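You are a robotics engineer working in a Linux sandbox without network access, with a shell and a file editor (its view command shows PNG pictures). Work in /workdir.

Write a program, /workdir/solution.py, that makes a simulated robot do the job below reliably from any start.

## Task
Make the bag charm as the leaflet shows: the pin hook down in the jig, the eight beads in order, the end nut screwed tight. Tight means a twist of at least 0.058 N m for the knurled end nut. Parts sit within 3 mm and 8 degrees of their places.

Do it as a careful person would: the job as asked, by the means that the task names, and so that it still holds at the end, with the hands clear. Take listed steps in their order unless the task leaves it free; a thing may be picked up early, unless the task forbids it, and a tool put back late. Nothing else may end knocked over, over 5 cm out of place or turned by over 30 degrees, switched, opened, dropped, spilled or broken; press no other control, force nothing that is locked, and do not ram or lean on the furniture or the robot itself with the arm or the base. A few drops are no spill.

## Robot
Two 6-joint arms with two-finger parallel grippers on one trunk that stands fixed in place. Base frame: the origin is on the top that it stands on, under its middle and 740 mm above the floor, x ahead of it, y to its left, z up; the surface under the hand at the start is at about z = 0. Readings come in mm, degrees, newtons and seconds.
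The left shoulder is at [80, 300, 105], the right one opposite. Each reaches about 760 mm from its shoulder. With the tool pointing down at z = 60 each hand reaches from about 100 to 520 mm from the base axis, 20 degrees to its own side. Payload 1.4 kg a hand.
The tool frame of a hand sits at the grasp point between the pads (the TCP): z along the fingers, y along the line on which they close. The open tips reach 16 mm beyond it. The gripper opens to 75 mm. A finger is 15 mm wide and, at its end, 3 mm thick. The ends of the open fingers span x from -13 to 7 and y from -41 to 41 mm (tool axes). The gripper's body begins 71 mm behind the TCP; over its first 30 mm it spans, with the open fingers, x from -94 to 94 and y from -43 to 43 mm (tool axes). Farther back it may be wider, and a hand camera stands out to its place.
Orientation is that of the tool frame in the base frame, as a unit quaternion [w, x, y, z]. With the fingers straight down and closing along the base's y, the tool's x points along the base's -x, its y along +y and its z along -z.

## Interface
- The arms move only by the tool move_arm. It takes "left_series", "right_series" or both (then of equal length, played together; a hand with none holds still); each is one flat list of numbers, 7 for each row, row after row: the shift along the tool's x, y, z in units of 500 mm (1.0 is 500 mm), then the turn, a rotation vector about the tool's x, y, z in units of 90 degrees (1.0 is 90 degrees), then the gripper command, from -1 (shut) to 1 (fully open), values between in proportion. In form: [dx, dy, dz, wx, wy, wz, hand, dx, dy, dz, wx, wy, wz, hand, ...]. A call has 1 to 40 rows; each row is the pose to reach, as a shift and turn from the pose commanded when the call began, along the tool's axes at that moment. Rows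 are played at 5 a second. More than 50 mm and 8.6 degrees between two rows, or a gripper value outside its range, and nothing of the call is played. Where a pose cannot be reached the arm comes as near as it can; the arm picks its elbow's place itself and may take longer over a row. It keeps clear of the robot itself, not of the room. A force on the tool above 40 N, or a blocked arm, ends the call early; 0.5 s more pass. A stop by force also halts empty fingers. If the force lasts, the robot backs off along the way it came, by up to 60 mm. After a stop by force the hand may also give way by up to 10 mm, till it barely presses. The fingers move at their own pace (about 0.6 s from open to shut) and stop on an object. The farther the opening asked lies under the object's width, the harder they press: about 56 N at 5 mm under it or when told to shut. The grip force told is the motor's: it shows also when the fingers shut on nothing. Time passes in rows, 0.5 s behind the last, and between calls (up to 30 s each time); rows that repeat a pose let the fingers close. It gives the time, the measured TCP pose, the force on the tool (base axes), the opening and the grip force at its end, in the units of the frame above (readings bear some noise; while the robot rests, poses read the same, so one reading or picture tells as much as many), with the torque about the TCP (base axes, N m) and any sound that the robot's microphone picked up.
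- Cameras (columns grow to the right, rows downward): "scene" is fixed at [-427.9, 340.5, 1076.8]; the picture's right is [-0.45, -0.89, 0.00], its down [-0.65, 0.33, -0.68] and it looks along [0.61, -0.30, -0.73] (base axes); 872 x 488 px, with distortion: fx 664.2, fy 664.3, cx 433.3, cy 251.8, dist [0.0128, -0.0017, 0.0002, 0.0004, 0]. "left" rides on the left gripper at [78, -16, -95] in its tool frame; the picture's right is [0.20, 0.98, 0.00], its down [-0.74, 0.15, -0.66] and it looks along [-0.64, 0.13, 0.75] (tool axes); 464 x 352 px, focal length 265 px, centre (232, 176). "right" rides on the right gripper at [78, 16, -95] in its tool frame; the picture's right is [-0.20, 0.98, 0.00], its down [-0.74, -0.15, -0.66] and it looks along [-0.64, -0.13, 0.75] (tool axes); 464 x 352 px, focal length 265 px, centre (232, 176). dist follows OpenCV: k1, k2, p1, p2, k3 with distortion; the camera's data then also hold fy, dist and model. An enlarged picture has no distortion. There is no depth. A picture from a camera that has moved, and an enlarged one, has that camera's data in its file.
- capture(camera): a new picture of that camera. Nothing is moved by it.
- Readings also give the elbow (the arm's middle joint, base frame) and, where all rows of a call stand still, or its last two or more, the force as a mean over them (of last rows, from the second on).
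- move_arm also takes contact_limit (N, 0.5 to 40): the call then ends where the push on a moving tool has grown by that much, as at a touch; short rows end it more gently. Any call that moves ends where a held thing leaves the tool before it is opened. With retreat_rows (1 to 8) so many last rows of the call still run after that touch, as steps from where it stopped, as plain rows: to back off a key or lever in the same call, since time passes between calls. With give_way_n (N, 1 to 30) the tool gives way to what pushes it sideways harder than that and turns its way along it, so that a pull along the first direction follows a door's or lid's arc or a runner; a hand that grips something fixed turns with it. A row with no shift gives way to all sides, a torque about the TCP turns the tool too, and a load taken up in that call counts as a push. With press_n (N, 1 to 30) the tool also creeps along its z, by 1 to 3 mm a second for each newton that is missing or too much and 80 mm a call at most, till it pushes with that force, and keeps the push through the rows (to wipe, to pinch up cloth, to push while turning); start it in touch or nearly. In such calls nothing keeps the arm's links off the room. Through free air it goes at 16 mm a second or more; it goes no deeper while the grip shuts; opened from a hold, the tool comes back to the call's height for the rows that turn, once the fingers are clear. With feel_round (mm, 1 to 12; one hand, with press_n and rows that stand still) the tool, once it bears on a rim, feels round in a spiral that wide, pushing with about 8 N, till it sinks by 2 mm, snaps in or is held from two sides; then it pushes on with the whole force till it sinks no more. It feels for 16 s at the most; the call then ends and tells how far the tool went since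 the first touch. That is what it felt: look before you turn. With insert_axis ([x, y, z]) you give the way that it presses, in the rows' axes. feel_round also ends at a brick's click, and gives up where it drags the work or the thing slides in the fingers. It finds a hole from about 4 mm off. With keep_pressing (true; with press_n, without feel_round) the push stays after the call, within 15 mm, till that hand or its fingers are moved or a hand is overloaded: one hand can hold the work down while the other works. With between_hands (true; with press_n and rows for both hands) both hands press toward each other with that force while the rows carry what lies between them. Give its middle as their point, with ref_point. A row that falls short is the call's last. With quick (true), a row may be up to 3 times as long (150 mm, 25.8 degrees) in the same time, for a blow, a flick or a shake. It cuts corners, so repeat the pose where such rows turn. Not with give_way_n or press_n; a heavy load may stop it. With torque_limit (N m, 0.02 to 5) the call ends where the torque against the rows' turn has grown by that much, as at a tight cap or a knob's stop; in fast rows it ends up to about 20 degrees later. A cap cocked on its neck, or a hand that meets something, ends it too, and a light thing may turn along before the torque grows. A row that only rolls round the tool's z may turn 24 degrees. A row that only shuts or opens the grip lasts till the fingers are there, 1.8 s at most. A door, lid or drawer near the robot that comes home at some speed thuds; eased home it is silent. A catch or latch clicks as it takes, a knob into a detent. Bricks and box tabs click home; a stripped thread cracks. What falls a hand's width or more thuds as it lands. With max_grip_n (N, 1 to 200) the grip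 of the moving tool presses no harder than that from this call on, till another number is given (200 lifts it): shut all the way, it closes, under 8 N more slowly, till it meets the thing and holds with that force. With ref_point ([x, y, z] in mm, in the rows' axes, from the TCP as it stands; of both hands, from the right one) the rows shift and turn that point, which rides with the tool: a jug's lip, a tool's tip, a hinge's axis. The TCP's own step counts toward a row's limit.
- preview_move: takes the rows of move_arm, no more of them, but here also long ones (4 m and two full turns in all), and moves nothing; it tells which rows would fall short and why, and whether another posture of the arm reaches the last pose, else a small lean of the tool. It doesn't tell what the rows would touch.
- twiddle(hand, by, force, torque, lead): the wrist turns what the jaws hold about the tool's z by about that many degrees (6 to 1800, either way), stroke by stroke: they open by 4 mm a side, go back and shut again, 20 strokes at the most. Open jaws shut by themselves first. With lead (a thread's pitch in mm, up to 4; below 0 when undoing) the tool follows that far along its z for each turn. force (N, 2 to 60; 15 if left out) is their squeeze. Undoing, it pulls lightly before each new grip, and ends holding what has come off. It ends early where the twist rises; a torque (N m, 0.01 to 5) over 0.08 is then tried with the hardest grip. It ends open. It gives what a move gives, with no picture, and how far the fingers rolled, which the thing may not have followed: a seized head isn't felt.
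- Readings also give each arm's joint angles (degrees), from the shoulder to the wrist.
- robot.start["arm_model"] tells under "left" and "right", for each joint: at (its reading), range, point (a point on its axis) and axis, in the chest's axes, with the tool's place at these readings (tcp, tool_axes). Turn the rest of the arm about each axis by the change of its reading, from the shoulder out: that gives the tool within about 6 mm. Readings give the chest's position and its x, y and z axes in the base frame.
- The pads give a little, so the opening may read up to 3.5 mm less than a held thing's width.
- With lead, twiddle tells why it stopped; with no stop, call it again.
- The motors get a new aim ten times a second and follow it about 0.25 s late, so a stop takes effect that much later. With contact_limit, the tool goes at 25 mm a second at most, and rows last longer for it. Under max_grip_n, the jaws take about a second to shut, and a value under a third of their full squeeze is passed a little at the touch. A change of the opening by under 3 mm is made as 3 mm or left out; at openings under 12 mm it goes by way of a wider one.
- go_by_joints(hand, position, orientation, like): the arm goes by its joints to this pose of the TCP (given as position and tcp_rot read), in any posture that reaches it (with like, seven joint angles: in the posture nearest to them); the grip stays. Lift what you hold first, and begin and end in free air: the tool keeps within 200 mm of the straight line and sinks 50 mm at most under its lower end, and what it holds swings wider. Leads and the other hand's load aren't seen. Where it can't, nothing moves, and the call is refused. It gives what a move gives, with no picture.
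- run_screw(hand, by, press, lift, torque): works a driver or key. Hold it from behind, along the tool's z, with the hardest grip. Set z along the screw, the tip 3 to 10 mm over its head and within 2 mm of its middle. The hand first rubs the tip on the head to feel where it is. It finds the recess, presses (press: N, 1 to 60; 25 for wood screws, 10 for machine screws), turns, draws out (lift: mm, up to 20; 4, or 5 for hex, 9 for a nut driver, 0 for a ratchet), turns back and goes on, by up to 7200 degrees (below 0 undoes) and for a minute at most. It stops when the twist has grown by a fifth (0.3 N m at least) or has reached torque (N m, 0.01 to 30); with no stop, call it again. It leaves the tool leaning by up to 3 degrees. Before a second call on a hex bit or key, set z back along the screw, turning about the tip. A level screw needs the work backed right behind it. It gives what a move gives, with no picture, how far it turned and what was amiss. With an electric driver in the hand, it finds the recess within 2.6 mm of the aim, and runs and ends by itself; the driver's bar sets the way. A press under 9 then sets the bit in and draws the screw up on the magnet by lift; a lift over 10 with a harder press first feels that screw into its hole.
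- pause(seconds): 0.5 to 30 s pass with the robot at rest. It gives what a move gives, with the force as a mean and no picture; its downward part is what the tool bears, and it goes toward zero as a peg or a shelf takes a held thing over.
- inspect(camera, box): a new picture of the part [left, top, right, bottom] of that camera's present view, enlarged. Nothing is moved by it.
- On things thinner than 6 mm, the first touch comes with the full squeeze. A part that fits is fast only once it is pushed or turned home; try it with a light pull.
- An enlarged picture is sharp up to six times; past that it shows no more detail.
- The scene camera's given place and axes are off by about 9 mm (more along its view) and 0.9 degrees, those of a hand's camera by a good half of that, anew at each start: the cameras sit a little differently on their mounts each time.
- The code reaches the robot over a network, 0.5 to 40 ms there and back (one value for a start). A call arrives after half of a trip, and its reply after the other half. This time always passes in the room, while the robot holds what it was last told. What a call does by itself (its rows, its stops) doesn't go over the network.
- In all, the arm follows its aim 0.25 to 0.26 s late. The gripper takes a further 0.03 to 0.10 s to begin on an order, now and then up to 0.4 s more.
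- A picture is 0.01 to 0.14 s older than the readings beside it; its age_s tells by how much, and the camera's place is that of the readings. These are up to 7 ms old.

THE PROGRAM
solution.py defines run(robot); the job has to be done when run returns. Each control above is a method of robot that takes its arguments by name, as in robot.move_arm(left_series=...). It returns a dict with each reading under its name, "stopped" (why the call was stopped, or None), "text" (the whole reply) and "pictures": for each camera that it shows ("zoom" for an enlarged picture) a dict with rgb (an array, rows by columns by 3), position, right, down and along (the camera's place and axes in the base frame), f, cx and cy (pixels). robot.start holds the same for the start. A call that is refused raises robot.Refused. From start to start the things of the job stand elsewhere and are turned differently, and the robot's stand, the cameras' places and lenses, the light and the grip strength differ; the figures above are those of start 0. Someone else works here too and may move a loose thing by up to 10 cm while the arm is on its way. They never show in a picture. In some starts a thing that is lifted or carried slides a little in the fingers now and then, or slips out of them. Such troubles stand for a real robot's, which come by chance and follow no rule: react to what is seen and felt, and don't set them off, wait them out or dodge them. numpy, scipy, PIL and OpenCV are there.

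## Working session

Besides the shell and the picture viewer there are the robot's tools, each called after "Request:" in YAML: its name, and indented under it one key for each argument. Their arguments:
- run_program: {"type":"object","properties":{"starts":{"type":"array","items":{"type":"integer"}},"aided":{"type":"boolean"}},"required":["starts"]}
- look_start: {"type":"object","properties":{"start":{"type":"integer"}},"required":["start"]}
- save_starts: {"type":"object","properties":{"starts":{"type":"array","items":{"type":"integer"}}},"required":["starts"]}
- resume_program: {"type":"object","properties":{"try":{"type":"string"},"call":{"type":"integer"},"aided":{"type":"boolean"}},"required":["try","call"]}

Start 0 reads:
time: 0.0
left_position: [306.8, 298.6, 180.7]
left_tcp_rot: [0.246, -0.001, 0.969, -0.001]
left_force: [0.1, -0.5, 0.9]
left_torque: [-0.02, 0.03, -0.01]
left_opening: 75.0
left_finger_force: 0.1
left_joint angles: [0.4, -20.8, 0.0, 110.6, 61.7, 90.1, 0.5]
left_elbow: [-14.0, 300.0, 352.0]
right_position: [398.3, -297.5, 131.0]
right_tcp_rot: [0.0, 0.001, 1.0, 0.002]
right_force: [-0.8, 0.7, 0.0]
right_torque: [0.02, 0.0, -0.04]
right_opening: 75.0
right_finger_force: 0.2
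right_joint angles: [0.3, 25.0, 0.0, 72.7, 82.3, 89.8, 0.3]
right_elbow: [191.0, -298.9, 343.9]
chest position: [0.0, -0.1, 105.2]
chest axes: [[1.0, 0.0, 0.0], [0.0, 1.0, 0.0], [0.0, 0.0, 1.0]]
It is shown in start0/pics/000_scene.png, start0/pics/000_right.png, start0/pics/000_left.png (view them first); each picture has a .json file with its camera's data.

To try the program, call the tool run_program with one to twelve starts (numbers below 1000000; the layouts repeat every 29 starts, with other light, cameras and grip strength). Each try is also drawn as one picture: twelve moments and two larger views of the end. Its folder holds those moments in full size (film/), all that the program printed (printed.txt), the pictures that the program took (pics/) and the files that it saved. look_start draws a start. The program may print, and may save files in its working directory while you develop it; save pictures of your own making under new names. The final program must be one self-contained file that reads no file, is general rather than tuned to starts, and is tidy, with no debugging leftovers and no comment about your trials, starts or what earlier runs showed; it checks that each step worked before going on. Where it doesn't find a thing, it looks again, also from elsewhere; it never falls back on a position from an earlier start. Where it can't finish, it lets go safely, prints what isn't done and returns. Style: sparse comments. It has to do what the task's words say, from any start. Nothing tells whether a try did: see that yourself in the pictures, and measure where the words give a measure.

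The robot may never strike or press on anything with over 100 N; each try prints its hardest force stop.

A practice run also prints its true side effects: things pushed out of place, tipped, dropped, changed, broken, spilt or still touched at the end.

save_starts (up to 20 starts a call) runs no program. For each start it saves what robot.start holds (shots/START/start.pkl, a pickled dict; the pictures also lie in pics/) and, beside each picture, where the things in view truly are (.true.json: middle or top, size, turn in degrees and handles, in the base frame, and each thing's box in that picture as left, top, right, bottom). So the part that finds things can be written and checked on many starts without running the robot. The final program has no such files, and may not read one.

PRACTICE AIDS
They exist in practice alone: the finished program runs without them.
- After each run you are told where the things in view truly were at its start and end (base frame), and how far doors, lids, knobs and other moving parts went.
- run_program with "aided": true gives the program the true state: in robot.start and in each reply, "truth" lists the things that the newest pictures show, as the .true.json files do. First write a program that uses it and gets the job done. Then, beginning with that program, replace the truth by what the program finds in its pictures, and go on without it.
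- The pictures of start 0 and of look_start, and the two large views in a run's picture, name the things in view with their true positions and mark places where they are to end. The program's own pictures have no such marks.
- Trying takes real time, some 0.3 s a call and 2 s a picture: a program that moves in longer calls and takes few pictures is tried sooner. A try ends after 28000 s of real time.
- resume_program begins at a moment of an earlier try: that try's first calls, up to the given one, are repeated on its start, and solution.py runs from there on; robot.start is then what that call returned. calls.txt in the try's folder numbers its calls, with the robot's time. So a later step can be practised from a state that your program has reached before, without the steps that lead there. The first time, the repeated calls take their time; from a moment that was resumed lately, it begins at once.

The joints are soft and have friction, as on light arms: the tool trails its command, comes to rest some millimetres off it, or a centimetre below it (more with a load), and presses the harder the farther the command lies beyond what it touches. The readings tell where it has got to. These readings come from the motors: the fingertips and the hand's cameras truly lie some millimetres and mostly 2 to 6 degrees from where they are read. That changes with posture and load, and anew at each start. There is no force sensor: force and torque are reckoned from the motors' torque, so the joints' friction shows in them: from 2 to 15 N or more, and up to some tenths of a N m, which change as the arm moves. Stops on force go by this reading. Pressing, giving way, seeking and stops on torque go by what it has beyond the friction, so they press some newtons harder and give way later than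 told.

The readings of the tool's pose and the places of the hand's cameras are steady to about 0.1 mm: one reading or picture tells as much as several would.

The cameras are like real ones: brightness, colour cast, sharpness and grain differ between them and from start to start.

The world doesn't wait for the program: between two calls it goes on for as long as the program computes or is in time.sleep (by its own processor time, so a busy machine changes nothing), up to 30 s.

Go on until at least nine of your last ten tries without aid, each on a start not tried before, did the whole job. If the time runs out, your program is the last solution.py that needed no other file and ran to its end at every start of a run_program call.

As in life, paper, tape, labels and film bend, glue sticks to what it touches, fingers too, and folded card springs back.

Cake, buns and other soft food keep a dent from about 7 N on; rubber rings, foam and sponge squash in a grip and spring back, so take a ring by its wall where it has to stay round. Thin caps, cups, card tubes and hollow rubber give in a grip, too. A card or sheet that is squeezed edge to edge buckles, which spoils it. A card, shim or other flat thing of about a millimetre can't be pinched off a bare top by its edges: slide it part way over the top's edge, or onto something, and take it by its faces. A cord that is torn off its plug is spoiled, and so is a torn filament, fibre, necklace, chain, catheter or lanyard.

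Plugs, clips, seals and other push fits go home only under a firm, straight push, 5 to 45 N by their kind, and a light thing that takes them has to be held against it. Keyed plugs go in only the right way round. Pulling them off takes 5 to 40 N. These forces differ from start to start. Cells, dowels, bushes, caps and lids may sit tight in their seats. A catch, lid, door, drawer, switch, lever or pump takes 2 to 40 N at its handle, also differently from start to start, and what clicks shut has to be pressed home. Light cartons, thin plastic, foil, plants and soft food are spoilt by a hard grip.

```bash
cd /workdir; ls -laR . | head -60; for f in start0/pics/*.json; do echo $f; cat $f; echo; done; nproc; free -g; python3 -V; pip list 2>/dev/null
```

```text
.:
total 16
drwxr-xr-x  4 agent agent 4096 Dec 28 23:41 .
drwxr-xr-x 22 root  root  4096 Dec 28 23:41 ..
drwxr-xr-x  2 agent agent 4096 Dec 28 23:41 pics
drwxr-xr-x  3 agent agent 4096 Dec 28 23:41 start0

./pics:
total 8
drwxr-xr-x 2 agent agent 4096 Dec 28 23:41 .
drwxr-xr-x 4 agent agent 4096 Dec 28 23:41 ..

./start0:
total 12
drwxr-xr-x 3 agent agent 4096 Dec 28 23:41 .
drwxr-xr-x 4 agent agent 4096 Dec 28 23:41 ..
drwxr-xr-x 2 agent agent 4096 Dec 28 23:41 pics

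./start0/pics:
total 916
drwxr-xr-x 2 agent agent   4096 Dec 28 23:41 .
drwxr-xr-x 3 agent agent   4096 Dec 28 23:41 ..
-rw-r--r-- 1 agent agent    196 Jan  1  1970 000_left.json
-rw-r--r-- 1 agent agent 226056 Jan  1  1970 000_left.png
-rw-r--r-- 1 agent agent    196 Jan  1  1970 000_right.json
-rw-r--r-- 1 agent agent 169932 Jan  1  1970 000_right.png
-rw-r--r-- 1 agent agent    275 Jan  1  1970 000_scene.json
-rw-r--r-- 1 agent agent 514880 Jan  1  1970 000_scene.png
start0/pics/000_left.json
{"position": [193.3, 282.6, 226.7], "right": [-0.1811, 0.9785, -0.0986], "down": [0.3345, 0.1555, 0.9295], "along": [0.9248, 0.1353, -0.3556], "f": 265.3, "cx": 232.0, "cy": 176.0, "age_s": 0.094}
start0/pics/000_right.json
{"position": [320.5, -281.8, 226.0], "right": [0.2033, 0.9791, 0.0035], "down": [0.7385, -0.1556, 0.656], "along": [0.6429, -0.1308, -0.7547], "f": 265.3, "cx": 232.0, "cy": 176.0, "age_s": 0.095}
start0/pics/000_scene.json
{"position": [-427.9, 340.5, 1076.8], "right": [-0.4477, -0.8942, 0.0], "down": [-0.6549, 0.328, -0.6808], "along": [0.6087, -0.3048, -0.7325], "f": 664.2, "cx": 433.3, "cy": 251.8, "fy": 664.3, "dist": [0.0128, -0.0017, 0.0002, 0.0004, 0], "model": "radial", "age_s": 0.071}
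2
               total        used        free      shared  buff/cache   available
Mem:               3           0           3           0           0           3
Swap:              0           0           0
Python 3.13.15
```

View /workdir/start0/pics/000_scene.png

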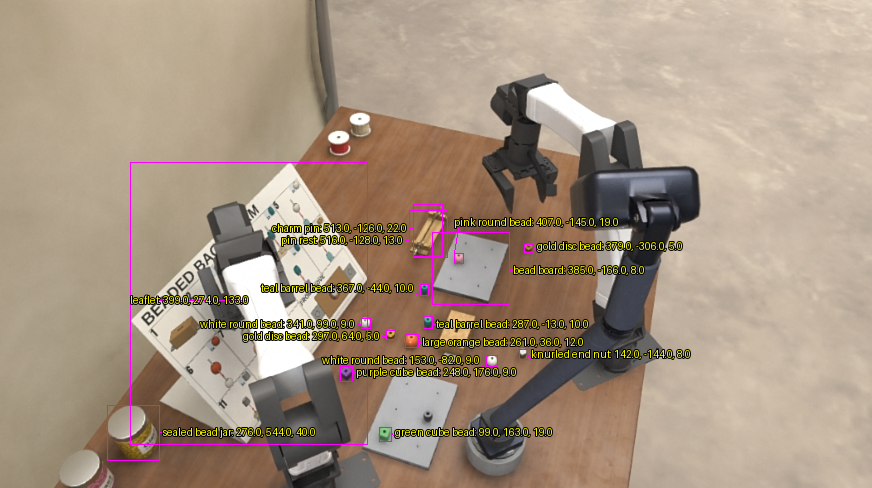

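View /workdir/start0/pics/000_right.png

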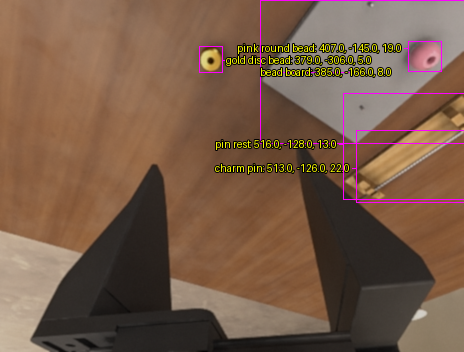

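View /workdir/start0/pics/000_left.png

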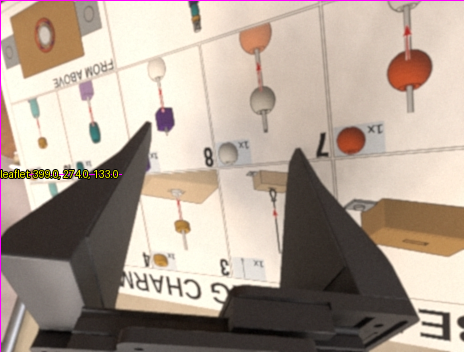

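Request:
save_starts:
  starts: [0,1,2,3,4,5,6,7,8,9,10,11,12,13,14,15,16,17,18,19]

```text
shots/0: start.pkl, pics/000_scene.true.json, pics/000_right.true.json, pics/000_left.true.json
shots/1: start.pkl, pics/000_scene.true.json, pics/000_right.true.json, pics/000_left.true.json
shots/2: start.pkl, pics/000_scene.true.json, pics/000_right.true.json, pics/000_left.true.json
shots/3: start.pkl, pics/000_scene.true.json, pics/000_right.true.json, pics/000_left.true.json
shots/4: start.pkl, pics/000_scene.true.json, pics/000_right.true.json, pics/000_left.true.json
shots/5: start.pkl, pics/000_scene.true.json, pics/000_right.true.json, pics/000_left.true.json
shots/6: start.pkl, pics/000_scene.true.json, pics/000_right.true.json, pics/000_left.true.json
shots/7: start.pkl, pics/000_scene.true.json, pics/000_right.true.json, pics/000_left.true.json
shots/8: start.pkl, pics/000_scene.true.json, pics/000_right.true.json, pics/000_left.true.json
shots/9: start.pkl, pics/000_scene.true.json, pics/000_right.true.json, pics/000_left.true.json
shots/10: start.pkl, pics/000_scene.true.json, pics/000_right.true.json, pics/000_left.true.json
shots/11: start.pkl, pics/000_scene.true.json, pics/000_right.true.json, pics/000_left.true.json
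shots/12: start.pkl, pics/000_scene.true.json, pics/000_right.true.json, pics/000_left.true.json
shots/13: start.pkl, pics/000_scene.true.json, pics/000_right.true.json, pics/000_left.true.json
shots/14: start.pkl, pics/000_scene.true.json, pics/000_right.true.json, pics/000_left.true.json
shots/15: start.pkl, pics/000_scene.true.json, pics/000_right.true.json, pics/000_left.true.json
shots/16: start.pkl, pics/000_scene.true.json, pics/000_right.true.json, pics/000_left.true.json
shots/17: start.pkl, pics/000_scene.true.json, pics/000_right.true.json, pics/000_left.true.json
shots/18: start.pkl, pics/000_scene.true.json, pics/000_right.true.json, pics/000_left.true.json
shots/19: start.pkl, pics/000_scene.true.json, pics/000_right.true.json, pics/000_left.true.json
```

Request:
save_starts:
  starts: [20,21,22,23,24,25,26,27,28]

```text
shots/20: start.pkl, pics/000_scene.true.json, pics/000_right.true.json, pics/000_left.true.json
shots/21: start.pkl, pics/000_scene.true.json, pics/000_right.true.json, pics/000_left.true.json
shots/22: start.pkl, pics/000_scene.true.json, pics/000_right.true.json, pics/000_left.true.json
shots/23: start.pkl, pics/000_scene.true.json, pics/000_right.true.json, pics/000_left.true.json
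shots/24: start.pkl, pics/000_scene.true.json, pics/000_right.true.json, pics/000_left.true.json
shots/25: start.pkl, pics/000_scene.true.json, pics/000_right.true.json, pics/000_left.true.json
shots/26: start.pkl, pics/000_scene.true.json, pics/000_right.true.json, pics/000_left.true.json
shots/27: start.pkl, pics/000_scene.true.json, pics/000_right.true.json, pics/000_left.true.json
shots/28: start.pkl, pics/000_scene.true.json, pics/000_right.true.json, pics/000_left.true.json
```

```bash
cd /workdir; ls -R shots/0; cat shots/0/pics/*.true.json; python3 -c "
import pickle
d=pickle.load(open('shots/0/start.pkl','rb'))
for k,v in d.items():
    if k=='pictures':
        for c,p in v.items(): print(c,{a:(b.shape if hasattr(b,'shape') and b.size>20 else b) for a,b in p.items()})
    else: print(k,repr(v))
"; python3 -c "
import numpy,scipy,cv2,PIL;print(numpy.__version__,scipy.__version__,cv2.__version__,PIL.__version__)
import matplotlib"
```

```text
shots/0:
pics
start.pkl

shots/0/pics:
000_left.json
000_left.png
000_left.true.json
000_right.json
000_right.png
000_right.true.json
000_scene.json
000_scene.png
000_scene.true.json
{"time_s": 0.0, "things": [{"name": "charm pin", "centre": [513.0, -126.0, 22.0], "size": [18.0, 12.0, 174.0], "yaw": 42.0, "tilt": 90, "foot_top_z": [11.0, 32.0]}, {"name": "gold disc bead", "centre": [297.0, 64.0, 5.0], "size": [19.0, 19.0, 9.0], "yaw": 33.0, "tilt": 0, "foot_top_z": [0.0, 9.0]}, {"name": "teal barrel bead", "centre": [367.0, -44.0, 10.0], "size": [18.0, 18.0, 20.0], "yaw": 24.0, "tilt": 0, "foot_top_z": [0.0, 20.0]}, {"name": "white round bead", "centre": [341.0, 99.0, 9.0], "size": [21.0, 21.0, 18.0], "yaw": -124.0, "tilt": 0, "foot_top_z": [0.0, 18.0]}, {"name": "large orange bead", "centre": [261.0, 36.0, 12.0], "size":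 [26.0, 26.0, 23.0], "yaw": 29.0, "tilt": 0, "foot_top_z": [0.0, 23.0]}, {"name": "white round bead", "centre": [153.0, -82.0, 9.0], "size": [21.0, 21.0, 18.0], "yaw": 107.0, "tilt": 0, "foot_top_z": [0.0, 18.0]}, {"name": "purple cube bead", "centre": [248.0, 176.0, 9.0], "size": [17.0, 17.0, 17.0], "yaw": -154.0, "tilt": 0, "foot_top_z": [0.0, 17.0]}, {"name": "teal barrel bead", "centre": [287.0, -13.0, 10.0], "size": [18.0, 18.0, 20.0], "yaw": 165.0, "tilt": 0, "foot_top_z": [0.0, 20.0]}, {"name": "gold disc bead", "centre": [379.0, -306.0, 5.0], "size": [19.0, 19.0, 9.0], "yaw": 104.0, "tilt": 0, "foot_top_z": [0.0, 9.0]}, {"name": "knurled end nut", "centre": [142.0, -144.0, 8.0], "size": [15.0, 15.0, 15.0], "yaw": 174.0, "tilt": 0, "foot_top_z": [0.0, 15.0]}, {"name": "leaflet", "centre": [399.0, 274.0, 133.0], "size": [420.0, 193.0, 265.0], "yaw": -52.0, "tilt": 0, "foot_top_z": [0.0, 265.0], "box": [0, 0, 464, 352]}, {"name": "bead board", "centre": [385.0, -166.0, 8.0], "size": [170.0, 120.0, 16.0], "yaw": -45.0, "tilt": 0, "foot_top_z": [0.0, 16.0]}, {"name": "pink round bead", "centre": [407.0, -145.0, 19.0], "size": [21.0, 21.0, 18.0], "yaw": -45.0, "tilt": 0, "foot_top_z": [10.0, 28.0]}, {"name": "pin rest", "centre": [516.0, -128.0, 13.0], "size": [130.0, 40.0, 25.0], "yaw": -48.0, "tilt": 0, "foot_top_z": [0.0, 25.0]}, {"name": "sealed bead jar", "centre": [276.0, 544.0, 40.0], "size": [60.0, 60.0, 80.0], "yaw": -36.0, "tilt": 0, "foot_top_z": [0.0, 80.0]}, {"name": "green cube bead", "centre": [99.0, 163.0, 19.0], "size": [17.0, 17.0, 17.0], "yaw": -45.0, "tilt": 0, "foot_top_z": [10.0, 27.0]}]}{"time_s": 0.0, "things": [{"name": "charm pin", "centre": [513.0, -126.0, 22.0], "size": [18.0, 12.0, 174.0], "yaw": 42.0, "tilt": 90, "foot_top_z": [11.0, 32.0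], "box": [356, 130, 464, 202]}, {"name": "gold disc bead", "centre": [297.0, 64.0, 5.0], "size": [19.0, 19.0, 9.0], "yaw": 33.0, "tilt": 0, "foot_top_z": [0.0, 9.0]}, {"name": "teal barrel bead", "centre": [367.0, -44.0, 10.0], "size": [18.0, 18.0, 20.0], "yaw": 24.0, "tilt": 0, "foot_top_z": [0.0, 20.0]}, {"name": "white round bead", "centre": [341.0, 99.0, 9.0], "size": [21.0, 21.0, 18.0], "yaw": -124.0, "tilt": 0, "foot_top_z": [0.0, 18.0]}, {"name": "large orange bead", "centre": [261.0, 36.0, 12.0], "size": [26.0, 26.0, 23.0], "yaw": 29.0, "tilt": 0, "foot_top_z": [0.0, 23.0]}, {"name": "white round bead", "centre": [153.0, -82.0, 9.0], "size": [21.0, 21.0, 18.0], "yaw": 107.0, "tilt": 0, "foot_top_z": [0.0, 18.0]}, {"name": "purple cube bead", "centre": [248.0, 176.0, 9.0], "size": [17.0, 17.0, 17.0], "yaw": -154.0, "tilt": 0, "foot_top_z": [0.0, 17.0]}, {"name": "teal barrel bead", "centre": [287.0, -13.0, 10.0], "size": [18.0, 18.0, 20.0], "yaw": 165.0, "tilt": 0, "foot_top_z": [0.0, 20.0]}, {"name": "gold disc bead", "centre": [379.0, -306.0, 5.0], "size": [19.0, 19.0, 9.0], "yaw": 104.0, "tilt": 0, "foot_top_z": [0.0, 9.0], "box": [199, 46, 222, 72]}, {"name": "knurled end nut", "centre": [142.0, -144.0, 8.0], "size": [15.0, 15.0, 15.0], "yaw": 174.0, "tilt": 0, "foot_top_z": [0.0, 15.0]}, {"name": "leaflet", "centre": [399.0, 274.0, 133.0], "size": [420.0, 193.0, 265.0], "yaw": -52.0, "tilt": 0, "foot_top_z": [0.0, 265.0]}, {"name": "bead board", "centre": [385.0, -166.0, 8.0], "size": [170.0, 120.0, 16.0], "yaw": -45.0, "tilt": 0, "foot_top_z": [0.0, 16.0], "box": [260, 0, 464, 143]}, {"name": "pink round bead", "centre": [407.0, -145.0, 19.0], "size": [21.0, 21.0, 18.0], "yaw": -45.0, "tilt": 0, "foot_top_z": [10.0, 28.0], "box": [408, 41, 441, 71]}, {"name":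 "pin rest", "centre": [516.0, -128.0, 13.0], "size": [130.0, 40.0, 25.0], "yaw": -48.0, "tilt": 0, "foot_top_z": [0.0, 25.0], "box": [343, 93, 464, 199]}, {"name": "sealed bead jar", "centre": [276.0, 544.0, 40.0], "size": [60.0, 60.0, 80.0], "yaw": -36.0, "tilt": 0, "foot_top_z": [0.0, 80.0]}, {"name": "green cube bead", "centre": [99.0, 163.0, 19.0], "size": [17.0, 17.0, 17.0], "yaw": -45.0, "tilt": 0, "foot_top_z": [10.0, 27.0]}]}{"time_s": 0.0, "things": [{"name": "charm pin", "centre": [513.0, -126.0, 22.0], "size": [18.0, 12.0, 174.0], "yaw": 42.0, "tilt": 90, "foot_top_z": [11.0, 32.0], "box": [413, 204, 442, 256]}, {"name": "gold disc bead", "centre": [297.0, 64.0, 5.0], "size": [19.0, 19.0, 9.0], "yaw": 33.0, "tilt": 0, "foot_top_z": [0.0, 9.0], "box": [386, 330, 395, 339]}, {"name": "teal barrel bead", "centre": [367.0, -44.0, 10.0], "size": [18.0, 18.0, 20.0], "yaw": 24.0, "tilt": 0, "foot_top_z": [0.0, 20.0], "box": [420, 284, 428, 295]}, {"name": "white round bead", "centre": [341.0, 99.0, 9.0], "size": [21.0, 21.0, 18.0], "yaw": -124.0, "tilt": 0, "foot_top_z": [0.0, 18.0], "box": [361, 318, 370, 328]}, {"name": "large orange bead", "centre": [261.0, 36.0, 12.0], "size": [26.0, 26.0, 23.0], "yaw": 29.0, "tilt": 0, "foot_top_z": [0.0, 23.0], "box": [405, 334, 418, 347]}, {"name": "white round bead", "centre": [153.0, -82.0, 9.0], "size": [21.0, 21.0, 18.0], "yaw": 107.0, "tilt": 0, "foot_top_z": [0.0, 18.0], "box": [486, 355, 497, 366]}, {"name": "purple cube bead", "centre": [248.0, 176.0, 9.0], "size": [17.0, 17.0, 17.0], "yaw": -154.0, "tilt": 0, "foot_top_z": [0.0, 17.0], "box": [340, 366, 352, 381]}, {"name": "teal barrel bead", "centre": [287.0, -13.0, 10.0], "size": [18.0, 18.0, 20.0], "yaw": 165.0, "tilt": 0, "foot_top_z": [0.0, 20.0], "box": [423,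 316, 432, 328]}, {"name": "gold disc bead", "centre": [379.0, -306.0, 5.0], "size": [19.0, 19.0, 9.0], "yaw": 104.0, "tilt": 0, "foot_top_z": [0.0, 9.0], "box": [524, 244, 533, 252]}, {"name": "knurled end nut", "centre": [142.0, -144.0, 8.0], "size": [15.0, 15.0, 15.0], "yaw": 174.0, "tilt": 0, "foot_top_z": [0.0, 15.0], "box": [519, 349, 527, 359]}, {"name": "leaflet", "centre": [399.0, 274.0, 133.0], "size": [420.0, 193.0, 265.0], "yaw": -52.0, "tilt": 0, "foot_top_z": [0.0, 265.0], "box": [130, 162, 367, 444]}, {"name": "bead board", "centre": [385.0, -166.0, 8.0], "size": [170.0, 120.0, 16.0], "yaw": -45.0, "tilt": 0, "foot_top_z": [0.0, 16.0], "box": [432, 232, 509, 304]}, {"name": "pink round bead", "centre": [407.0, -145.0, 19.0], "size": [21.0, 21.0, 18.0], "yaw": -45.0, "tilt": 0, "foot_top_z": [10.0, 28.0], "box": [454, 253, 463, 263]}, {"name": "pin rest", "centre": [516.0, -128.0, 13.0], "size": [130.0, 40.0, 25.0], "yaw": -48.0, "tilt": 0, "foot_top_z": [0.0, 25.0], "box": [409, 210, 447, 257]}, {"name": "sealed bead jar", "centre": [276.0, 544.0, 40.0], "size": [60.0, 60.0, 80.0], "yaw": -36.0, "tilt": 0, "foot_top_z": [0.0, 80.0], "box": [107, 405, 159, 460]}, {"name": "green cube bead", "centre": [99.0, 163.0, 19.0], "size": [17.0, 17.0, 17.0], "yaw": -45.0, "tilt": 0, "foot_top_z": [10.0, 27.0], "box": [379, 427, 391, 441]}]}stopped None
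text 'time: 0.0\nleft_position: [306.8, 298.6, 180.7]\nleft_tcp_rot: [0.246, -0.001, 0.969, -0.001]\nleft_force: [0.1, -0.5, 0.9]\nleft_torque: [-0.02, 0.03, -0.01]\nleft_opening: 75.0\nleft_finger_force: 0.1\nleft_joint angles: [0.4, -20.8, 0.0, 110.6, 61.7, 90.1, 0.5]\nleft_elbow: [-14.0, 300.0, 352.0]\nright_position: [398.3, -297.5, 131.0]\nright_tcp_rot: [0.0, 0.001, 1.0, 0.002]\nright_force: [-0.8, 0.7, 0.0]\nright_torque: [0.02, 0.0, -0.04]\nright_opening: 75.0\nright_finger_force: 0.2\nright_joint angles: [0.3, 25.0, 0.0, 72.7, 82.3, 89.8, 0.3]\nright_elbow: [191.0, -298.9, 343.9]\nchest position: [0.0, -0.1, 105.2]\nchest axes: [[1.0, 0.0, 0.0], [0.0, 1.0, 0.0], [0.0, 0.0, 1.0]]'
time 0.0
left_position [306.8, 298.6, 180.7]
left_tcp_rot [0.246, -0.001, 0.969, -0.001]
left_force [0.1, -0.5, 0.9]
left_torque [-0.02, 0.03, -0.01]
left_opening 75.0
left_finger_force 0.1
left_joint angles [0.4, -20.8, 0.0, 110.6, 61.7, 90.1, 0.5]
left_elbow [-14.0, 300.0, 352.0]
right_position [398.3, -297.5, 131.0]
right_tcp_rot [0.0, 0.001, 1.0, 0.002]
right_force [-0.8, 0.7, 0.0]
right_torque [0.02, 0.0, -0.04]
right_opening 75.0
right_finger_force 0.2
right_joint angles [0.3, 25.0, 0.0, 72.7, 82.3, 89.8, 0.3]
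right_elbow [191.0, -298.9, 343.9]
chest position [0.0, -0.1, 105.2]
chest axes [[1.0, 0.0, 0.0], [0.0, 1.0, 0.0], [0.0, 0.0, 1.0]]
scene {'position': array([-427.9,  340.5, 1076.8]), 'right': array([-0.4477, -0.8942,  0.    ]), 'down': array([-0.6549,  0.328 , -0.6808]), 'along': array([ 0.6087, -0.3048, -0.7325]), 'f': 664.2, 'cx': 433.3, 'cy': 251.8, 'fy': 664.3, 'dist': array([ 0.0128, -0.0017,  0.0002,  0.0004,  0.    ]), 'model': 'radial', 'age_s': 0.071, 'rgb': (488, 872, 3)}
right {'position': array([ 320.5, -281.8,  226. ]), 'right': array([0.2033, 0.9791, 0.0035]), 'down': array([ 0.7385, -0.1556,  0.656 ]), 'along': array([ 0.6429, -0.1308, -0.7547]), 'f': 265.3, 'cx': 232.0, 'cy': 176.0, 'age_s': 0.095, 'rgb': (352, 464, 3)}
left {'position': array([193.3, 282.6, 226.7]), 'right': array([-0.1811,  0.9785, -0.0986]), 'down': array([0.3345, 0.1555, 0.9295]), 'along': array([ 0.9248,  0.1353, -0.3556]), 'f': 265.3, 'cx': 232.0, 'cy': 176.0, 'age_s': 0.094, 'rgb': (352, 464, 3)}
arm_model {'left': {'at': [0.37, -20.84, 0.0, 110.62, 61.69, 90.1, 0.46], 'range': [[-148.0, 173.0], [-88.0, 118.0], [0.0, 0.0], [2.0, 175.0], [-88.0, 88.0], [2.0, 178.0], [-118.0, 118.0]], 'point': [[60.0, 300.0, -40.9], [80.0, 299.8, 0.0], [80.0, 299.8, 0.0], [-13.9, 300.4, 246.8], [230.8, 298.9, 307.7], [300.9, 298.5, 261.5], [283.0, 298.6, 211.7]], 'axis': [[0.0, 0.0, -1.0], [0.0064, 1.0, 0.0], [0.0, 0.0, 0.0], [0.0064, 1.0, 0.0], [0.0064, 1.0, 0.0], [0.8786, -0.0056, 0.4776], [-0.4776, 0.0013, 0.8786]], 'slides': [False, False, False, False, False, False, False], 'tcp': [306.9, 298.4, 75.6], 'tool_axes': [[-0.8786, -0.0025, -0.4776], [-0.0015, 1.0, -0.0023], [0.4776, -0.0013, -0.8786]]}, 'right': {'at': [0.26, 24.97, 0.0, 72.71, 82.34, 89.82, 0.34], 'range': [[-148.0, 173.0], [-88.0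, 118.0], [0.0, 0.0], [2.0, 175.0], [-88.0, 88.0], [2.0, 178.0], [-118.0, 118.0]], 'point': [[60.0, -300.0, -40.9], [80.0, -299.9, 0.0], [80.0, -299.9, 0.0], [191.4, -299.4, 239.4], [442.2, -298.2, 266.1], [481.7, -298.1, 192.1], [442.2, -298.1, 156.8]], 'axis': [[0.0, 0.0, 1.0], [-0.0046, 1.0, 0.0], [0.0, 0.0, 0.0], [-0.0046, 1.0, 0.0], [-0.0046, 1.0, 0.0], [-1.0, -0.0046, 0.0003], [-0.0003, 0.0031, -1.0]], 'slides': [False, False, False, False, False, False, False], 'tcp': [398.2, -297.7, 25.8], 'tool_axes': [[-1.0, 0.0014, 0.0003], [0.0014, 1.0, 0.0031], [-0.0003, 0.0031, -1.0]]}}
2.3.5 1.16.1 4.12.0 12.3.0Traceback (most recent call last):
  File "<string>", line 3, in <module>
    import matplotlib
ModuleNotFoundError: No module named 'matplotlib'
```

```bash
cd /workdir; mkdir -p tmp; python3 -c "
import pickle,cv2,numpy as np
ims=[]
for s in range(29):
    d=pickle.load(open(f'shots/{s}/start.pkl','rb'))
    im=d['pictures']['scene']['rgb'][:,:,::-1].copy()
    cv2.putText(im,str(s),(10,30),0,1,(0,0,255),2)
    ims.append(im)
    print(s,d['pictures']['scene']['position'],im.shape,d['pictures']['scene']['f'],d['left_position'],d['right_position'],d['chest position'], d['pictures']['left']['f'],d['pictures']['right']['f'])
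for k in range(0,29,6):
    g=ims[k:k+6]
    while len(g)<6: g.append(g[0]*0)
    g=[cv2.resize(x,(872,488)) for x in g]
    cv2.imwrite(f'tmp/m{k//6}.jpg',np.vstack([np.hstack(g[i:i+2]) for i in (0,2,4)]),[1,92])
"
```

```text
0 [-427.9  340.5 1076.8] (488, 872, 3) 664.2 [306.8, 298.6, 180.7] [398.3, -297.5, 131.0] [0.0, -0.1, 105.2] 265.3 265.3
1 [-299.5 -437.4  801.3] (488, 872, 3) 664.2 [399.2, 297.8, 131.3] [398.8, -298.4, 131.0] [0.0, 0.1, 105.0] 265.3 265.3
2 [-146.   290.3  818.2] (488, 872, 3) 664.2 [397.1, 297.9, 132.3] [398.7, -298.1, 131.0] [0.1, -0.0, 105.1] 265.3 265.3
3 [-406.6 -252.4  706.3] (488, 872, 3) 664.2 [397.3, 297.8, 132.3] [397.9, -298.0, 130.8] [-0.2, -0.1, 105.0] 265.3 265.3
4 [-153.9 -357.7  860.3] (488, 872, 3) 664.2 [399.5, 298.0, 115.7] [397.7, -298.0, 130.7] [-0.1, -0.0, 105.0] 265.3 265.3
5 [-191.2 -441.1  759.8] (488, 872, 3) 664.2 [398.6, 297.7, 132.0] [397.2, -297.9, 131.3] [0.1, -0.2, 105.0] 265.3 265.3
6 [-61.7 -20.8 949.7] (488, 872, 3) 664.2 [398.2, 298.1, 136.4] [397.1, -298.0, 130.9] [-0.1, 0.1, 105.1] 265.3 265.3
7 [-10.3 124.8 952.9] (488, 872, 3) 616.3 [399.0, 297.6, 120.2] [398.8, -298.1, 130.9] [0.1, -0.0, 105.0] 265.3 265.3
8 [-278.5  477.4  755.5] (488, 872, 3) 664.2 [397.9, 298.1, 133.4] [398.0, -298.2, 130.9] [0.0, 0.1, 104.9] 265.3 265.3
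9 [-182.9 -432.8  837. ] (488, 872, 3) 664.2 [396.6, 297.8, 131.9] [398.9, -298.1, 131.0] [-0.1, 0.1, 104.9] 265.3 265.3
10 [ 138.5   34.9 1001.6] (488, 872, 3) 585.2 [396.7, 298.1, 132.6] [397.1, -298.0, 131.3] [0.0, 0.0, 105.0] 265.3 265.3
11 [ 337.8 -187.5 1009.1] (488, 872, 3) 624.2 [388.4, 219.7, 136.8] [399.8, -297.9, 130.9] [0.0, -0.0, 105.0] 265.3 265.3
12 [-407.3 -595.2 1088.7] (488, 872, 3) 664.2 [399.9, 297.9, 116.4] [398.6, -298.3, 131.0] [0.1, 0.0, 105.0] 265.3 265.3
13 [ 106.5 -466.   812.6] (488, 872, 3) 631.0 [399.0, 298.2, 120.5] [398.6, -297.6, 130.8] [-0.0, 0.0, 104.9] 265.3 265.3
14 [ 29.8 108.9 970.2] (488, 872, 3) 566.7 [397.0, 298.2, 131.6] [398.2, -297.5, 131.0] [-0.2, -0.2, 105.0] 265.3 265.3
15 [-178.6 -503.7  695.1] (488, 872, 3) 664.2 [398.9, 297.8, 120.2] [397.8, -297.8, 130.9] [-0.0, -0.1, 105.1] 265.3 265.3
16 [-134.3  396.8  844.8] (488, 872, 3) 655.3 [399.0, 297.6, 122.9] [398.7, -298.4, 130.7] [0.0, 0.1, 105.0] 265.3 265.3
17 [-123.4 -463.4  775.4] (488, 872, 3) 664.2 [399.4, 297.7, 117.5] [399.5, -298.1, 130.7] [0.0, 0.0, 105.2] 265.3 265.3
18 [  71.9 -496.6  870.8] (488, 872, 3) 627.5 [398.5, 297.5, 131.9] [398.6, -298.1, 130.8] [-0.0, -0.1, 104.9] 265.3 265.3
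19 [-129.1 -467.9  733.4] (488, 872, 3) 594.5 [398.7, 297.8, 131.2] [398.4, -297.8, 130.8] [0.1, 0.1, 105.0] 265.3 265.3
20 [-311.  -361.1  855.1] (488, 872, 3) 648.8 [399.2, 297.6, 118.2] [399.7, -298.0, 130.7] [-0.1, 0.1, 104.9] 265.3 265.3
21 [-297.9 -401.9  675.1] (488, 872, 3) 664.2 [399.1, 298.5, 121.2] [399.7, -298.1, 130.1] [-0.2, -0.0, 104.8] 265.3 265.3
22 [ 207.6 -457.   825. ] (488, 872, 3) 619.4 [398.3, 297.9, 136.7] [397.5, -297.9, 130.9] [0.0, 0.1, 105.0] 265.3 265.3
23 [-149.2 -426.   776.3] (488, 872, 3) 664.2 [398.8, 298.1, 125.0] [399.4, -297.9, 130.3] [-0.0, -0.1, 105.1] 265.3 265.3
24 [-368.3 -138.9  804.9] (488, 872, 3) 547.2 [399.2, 297.7, 121.0] [399.0, -297.7, 130.9] [-0.1, 0.1, 105.3] 265.3 265.3
25 [  44.    70.9 1007.4] (488, 872, 3) 513.6 [398.8, 297.9, 121.3] [399.4, -297.6, 130.4] [-0.0, 0.1, 105.0] 265.3 265.3
26 [  11.2 -438.6  848.1] (488, 872, 3) 631.8 [397.8, 297.8, 135.9] [398.7, -298.1, 131.0] [0.1, -0.1, 104.9] 265.3 265.3
27 [  31.3 -401.2  839.3] (488, 872, 3) 664.2 [399.1, 297.9, 121.3] [397.5, -297.9, 131.3] [0.2, -0.1, 105.0] 265.3 265.3
28 [-224.6 -519.5  735.8] (488, 872, 3) 664.2 [398.2, 298.0, 131.8] [397.4, -297.8, 130.8] [0.1, -0.1, 105.0] 265.3 265.3
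```

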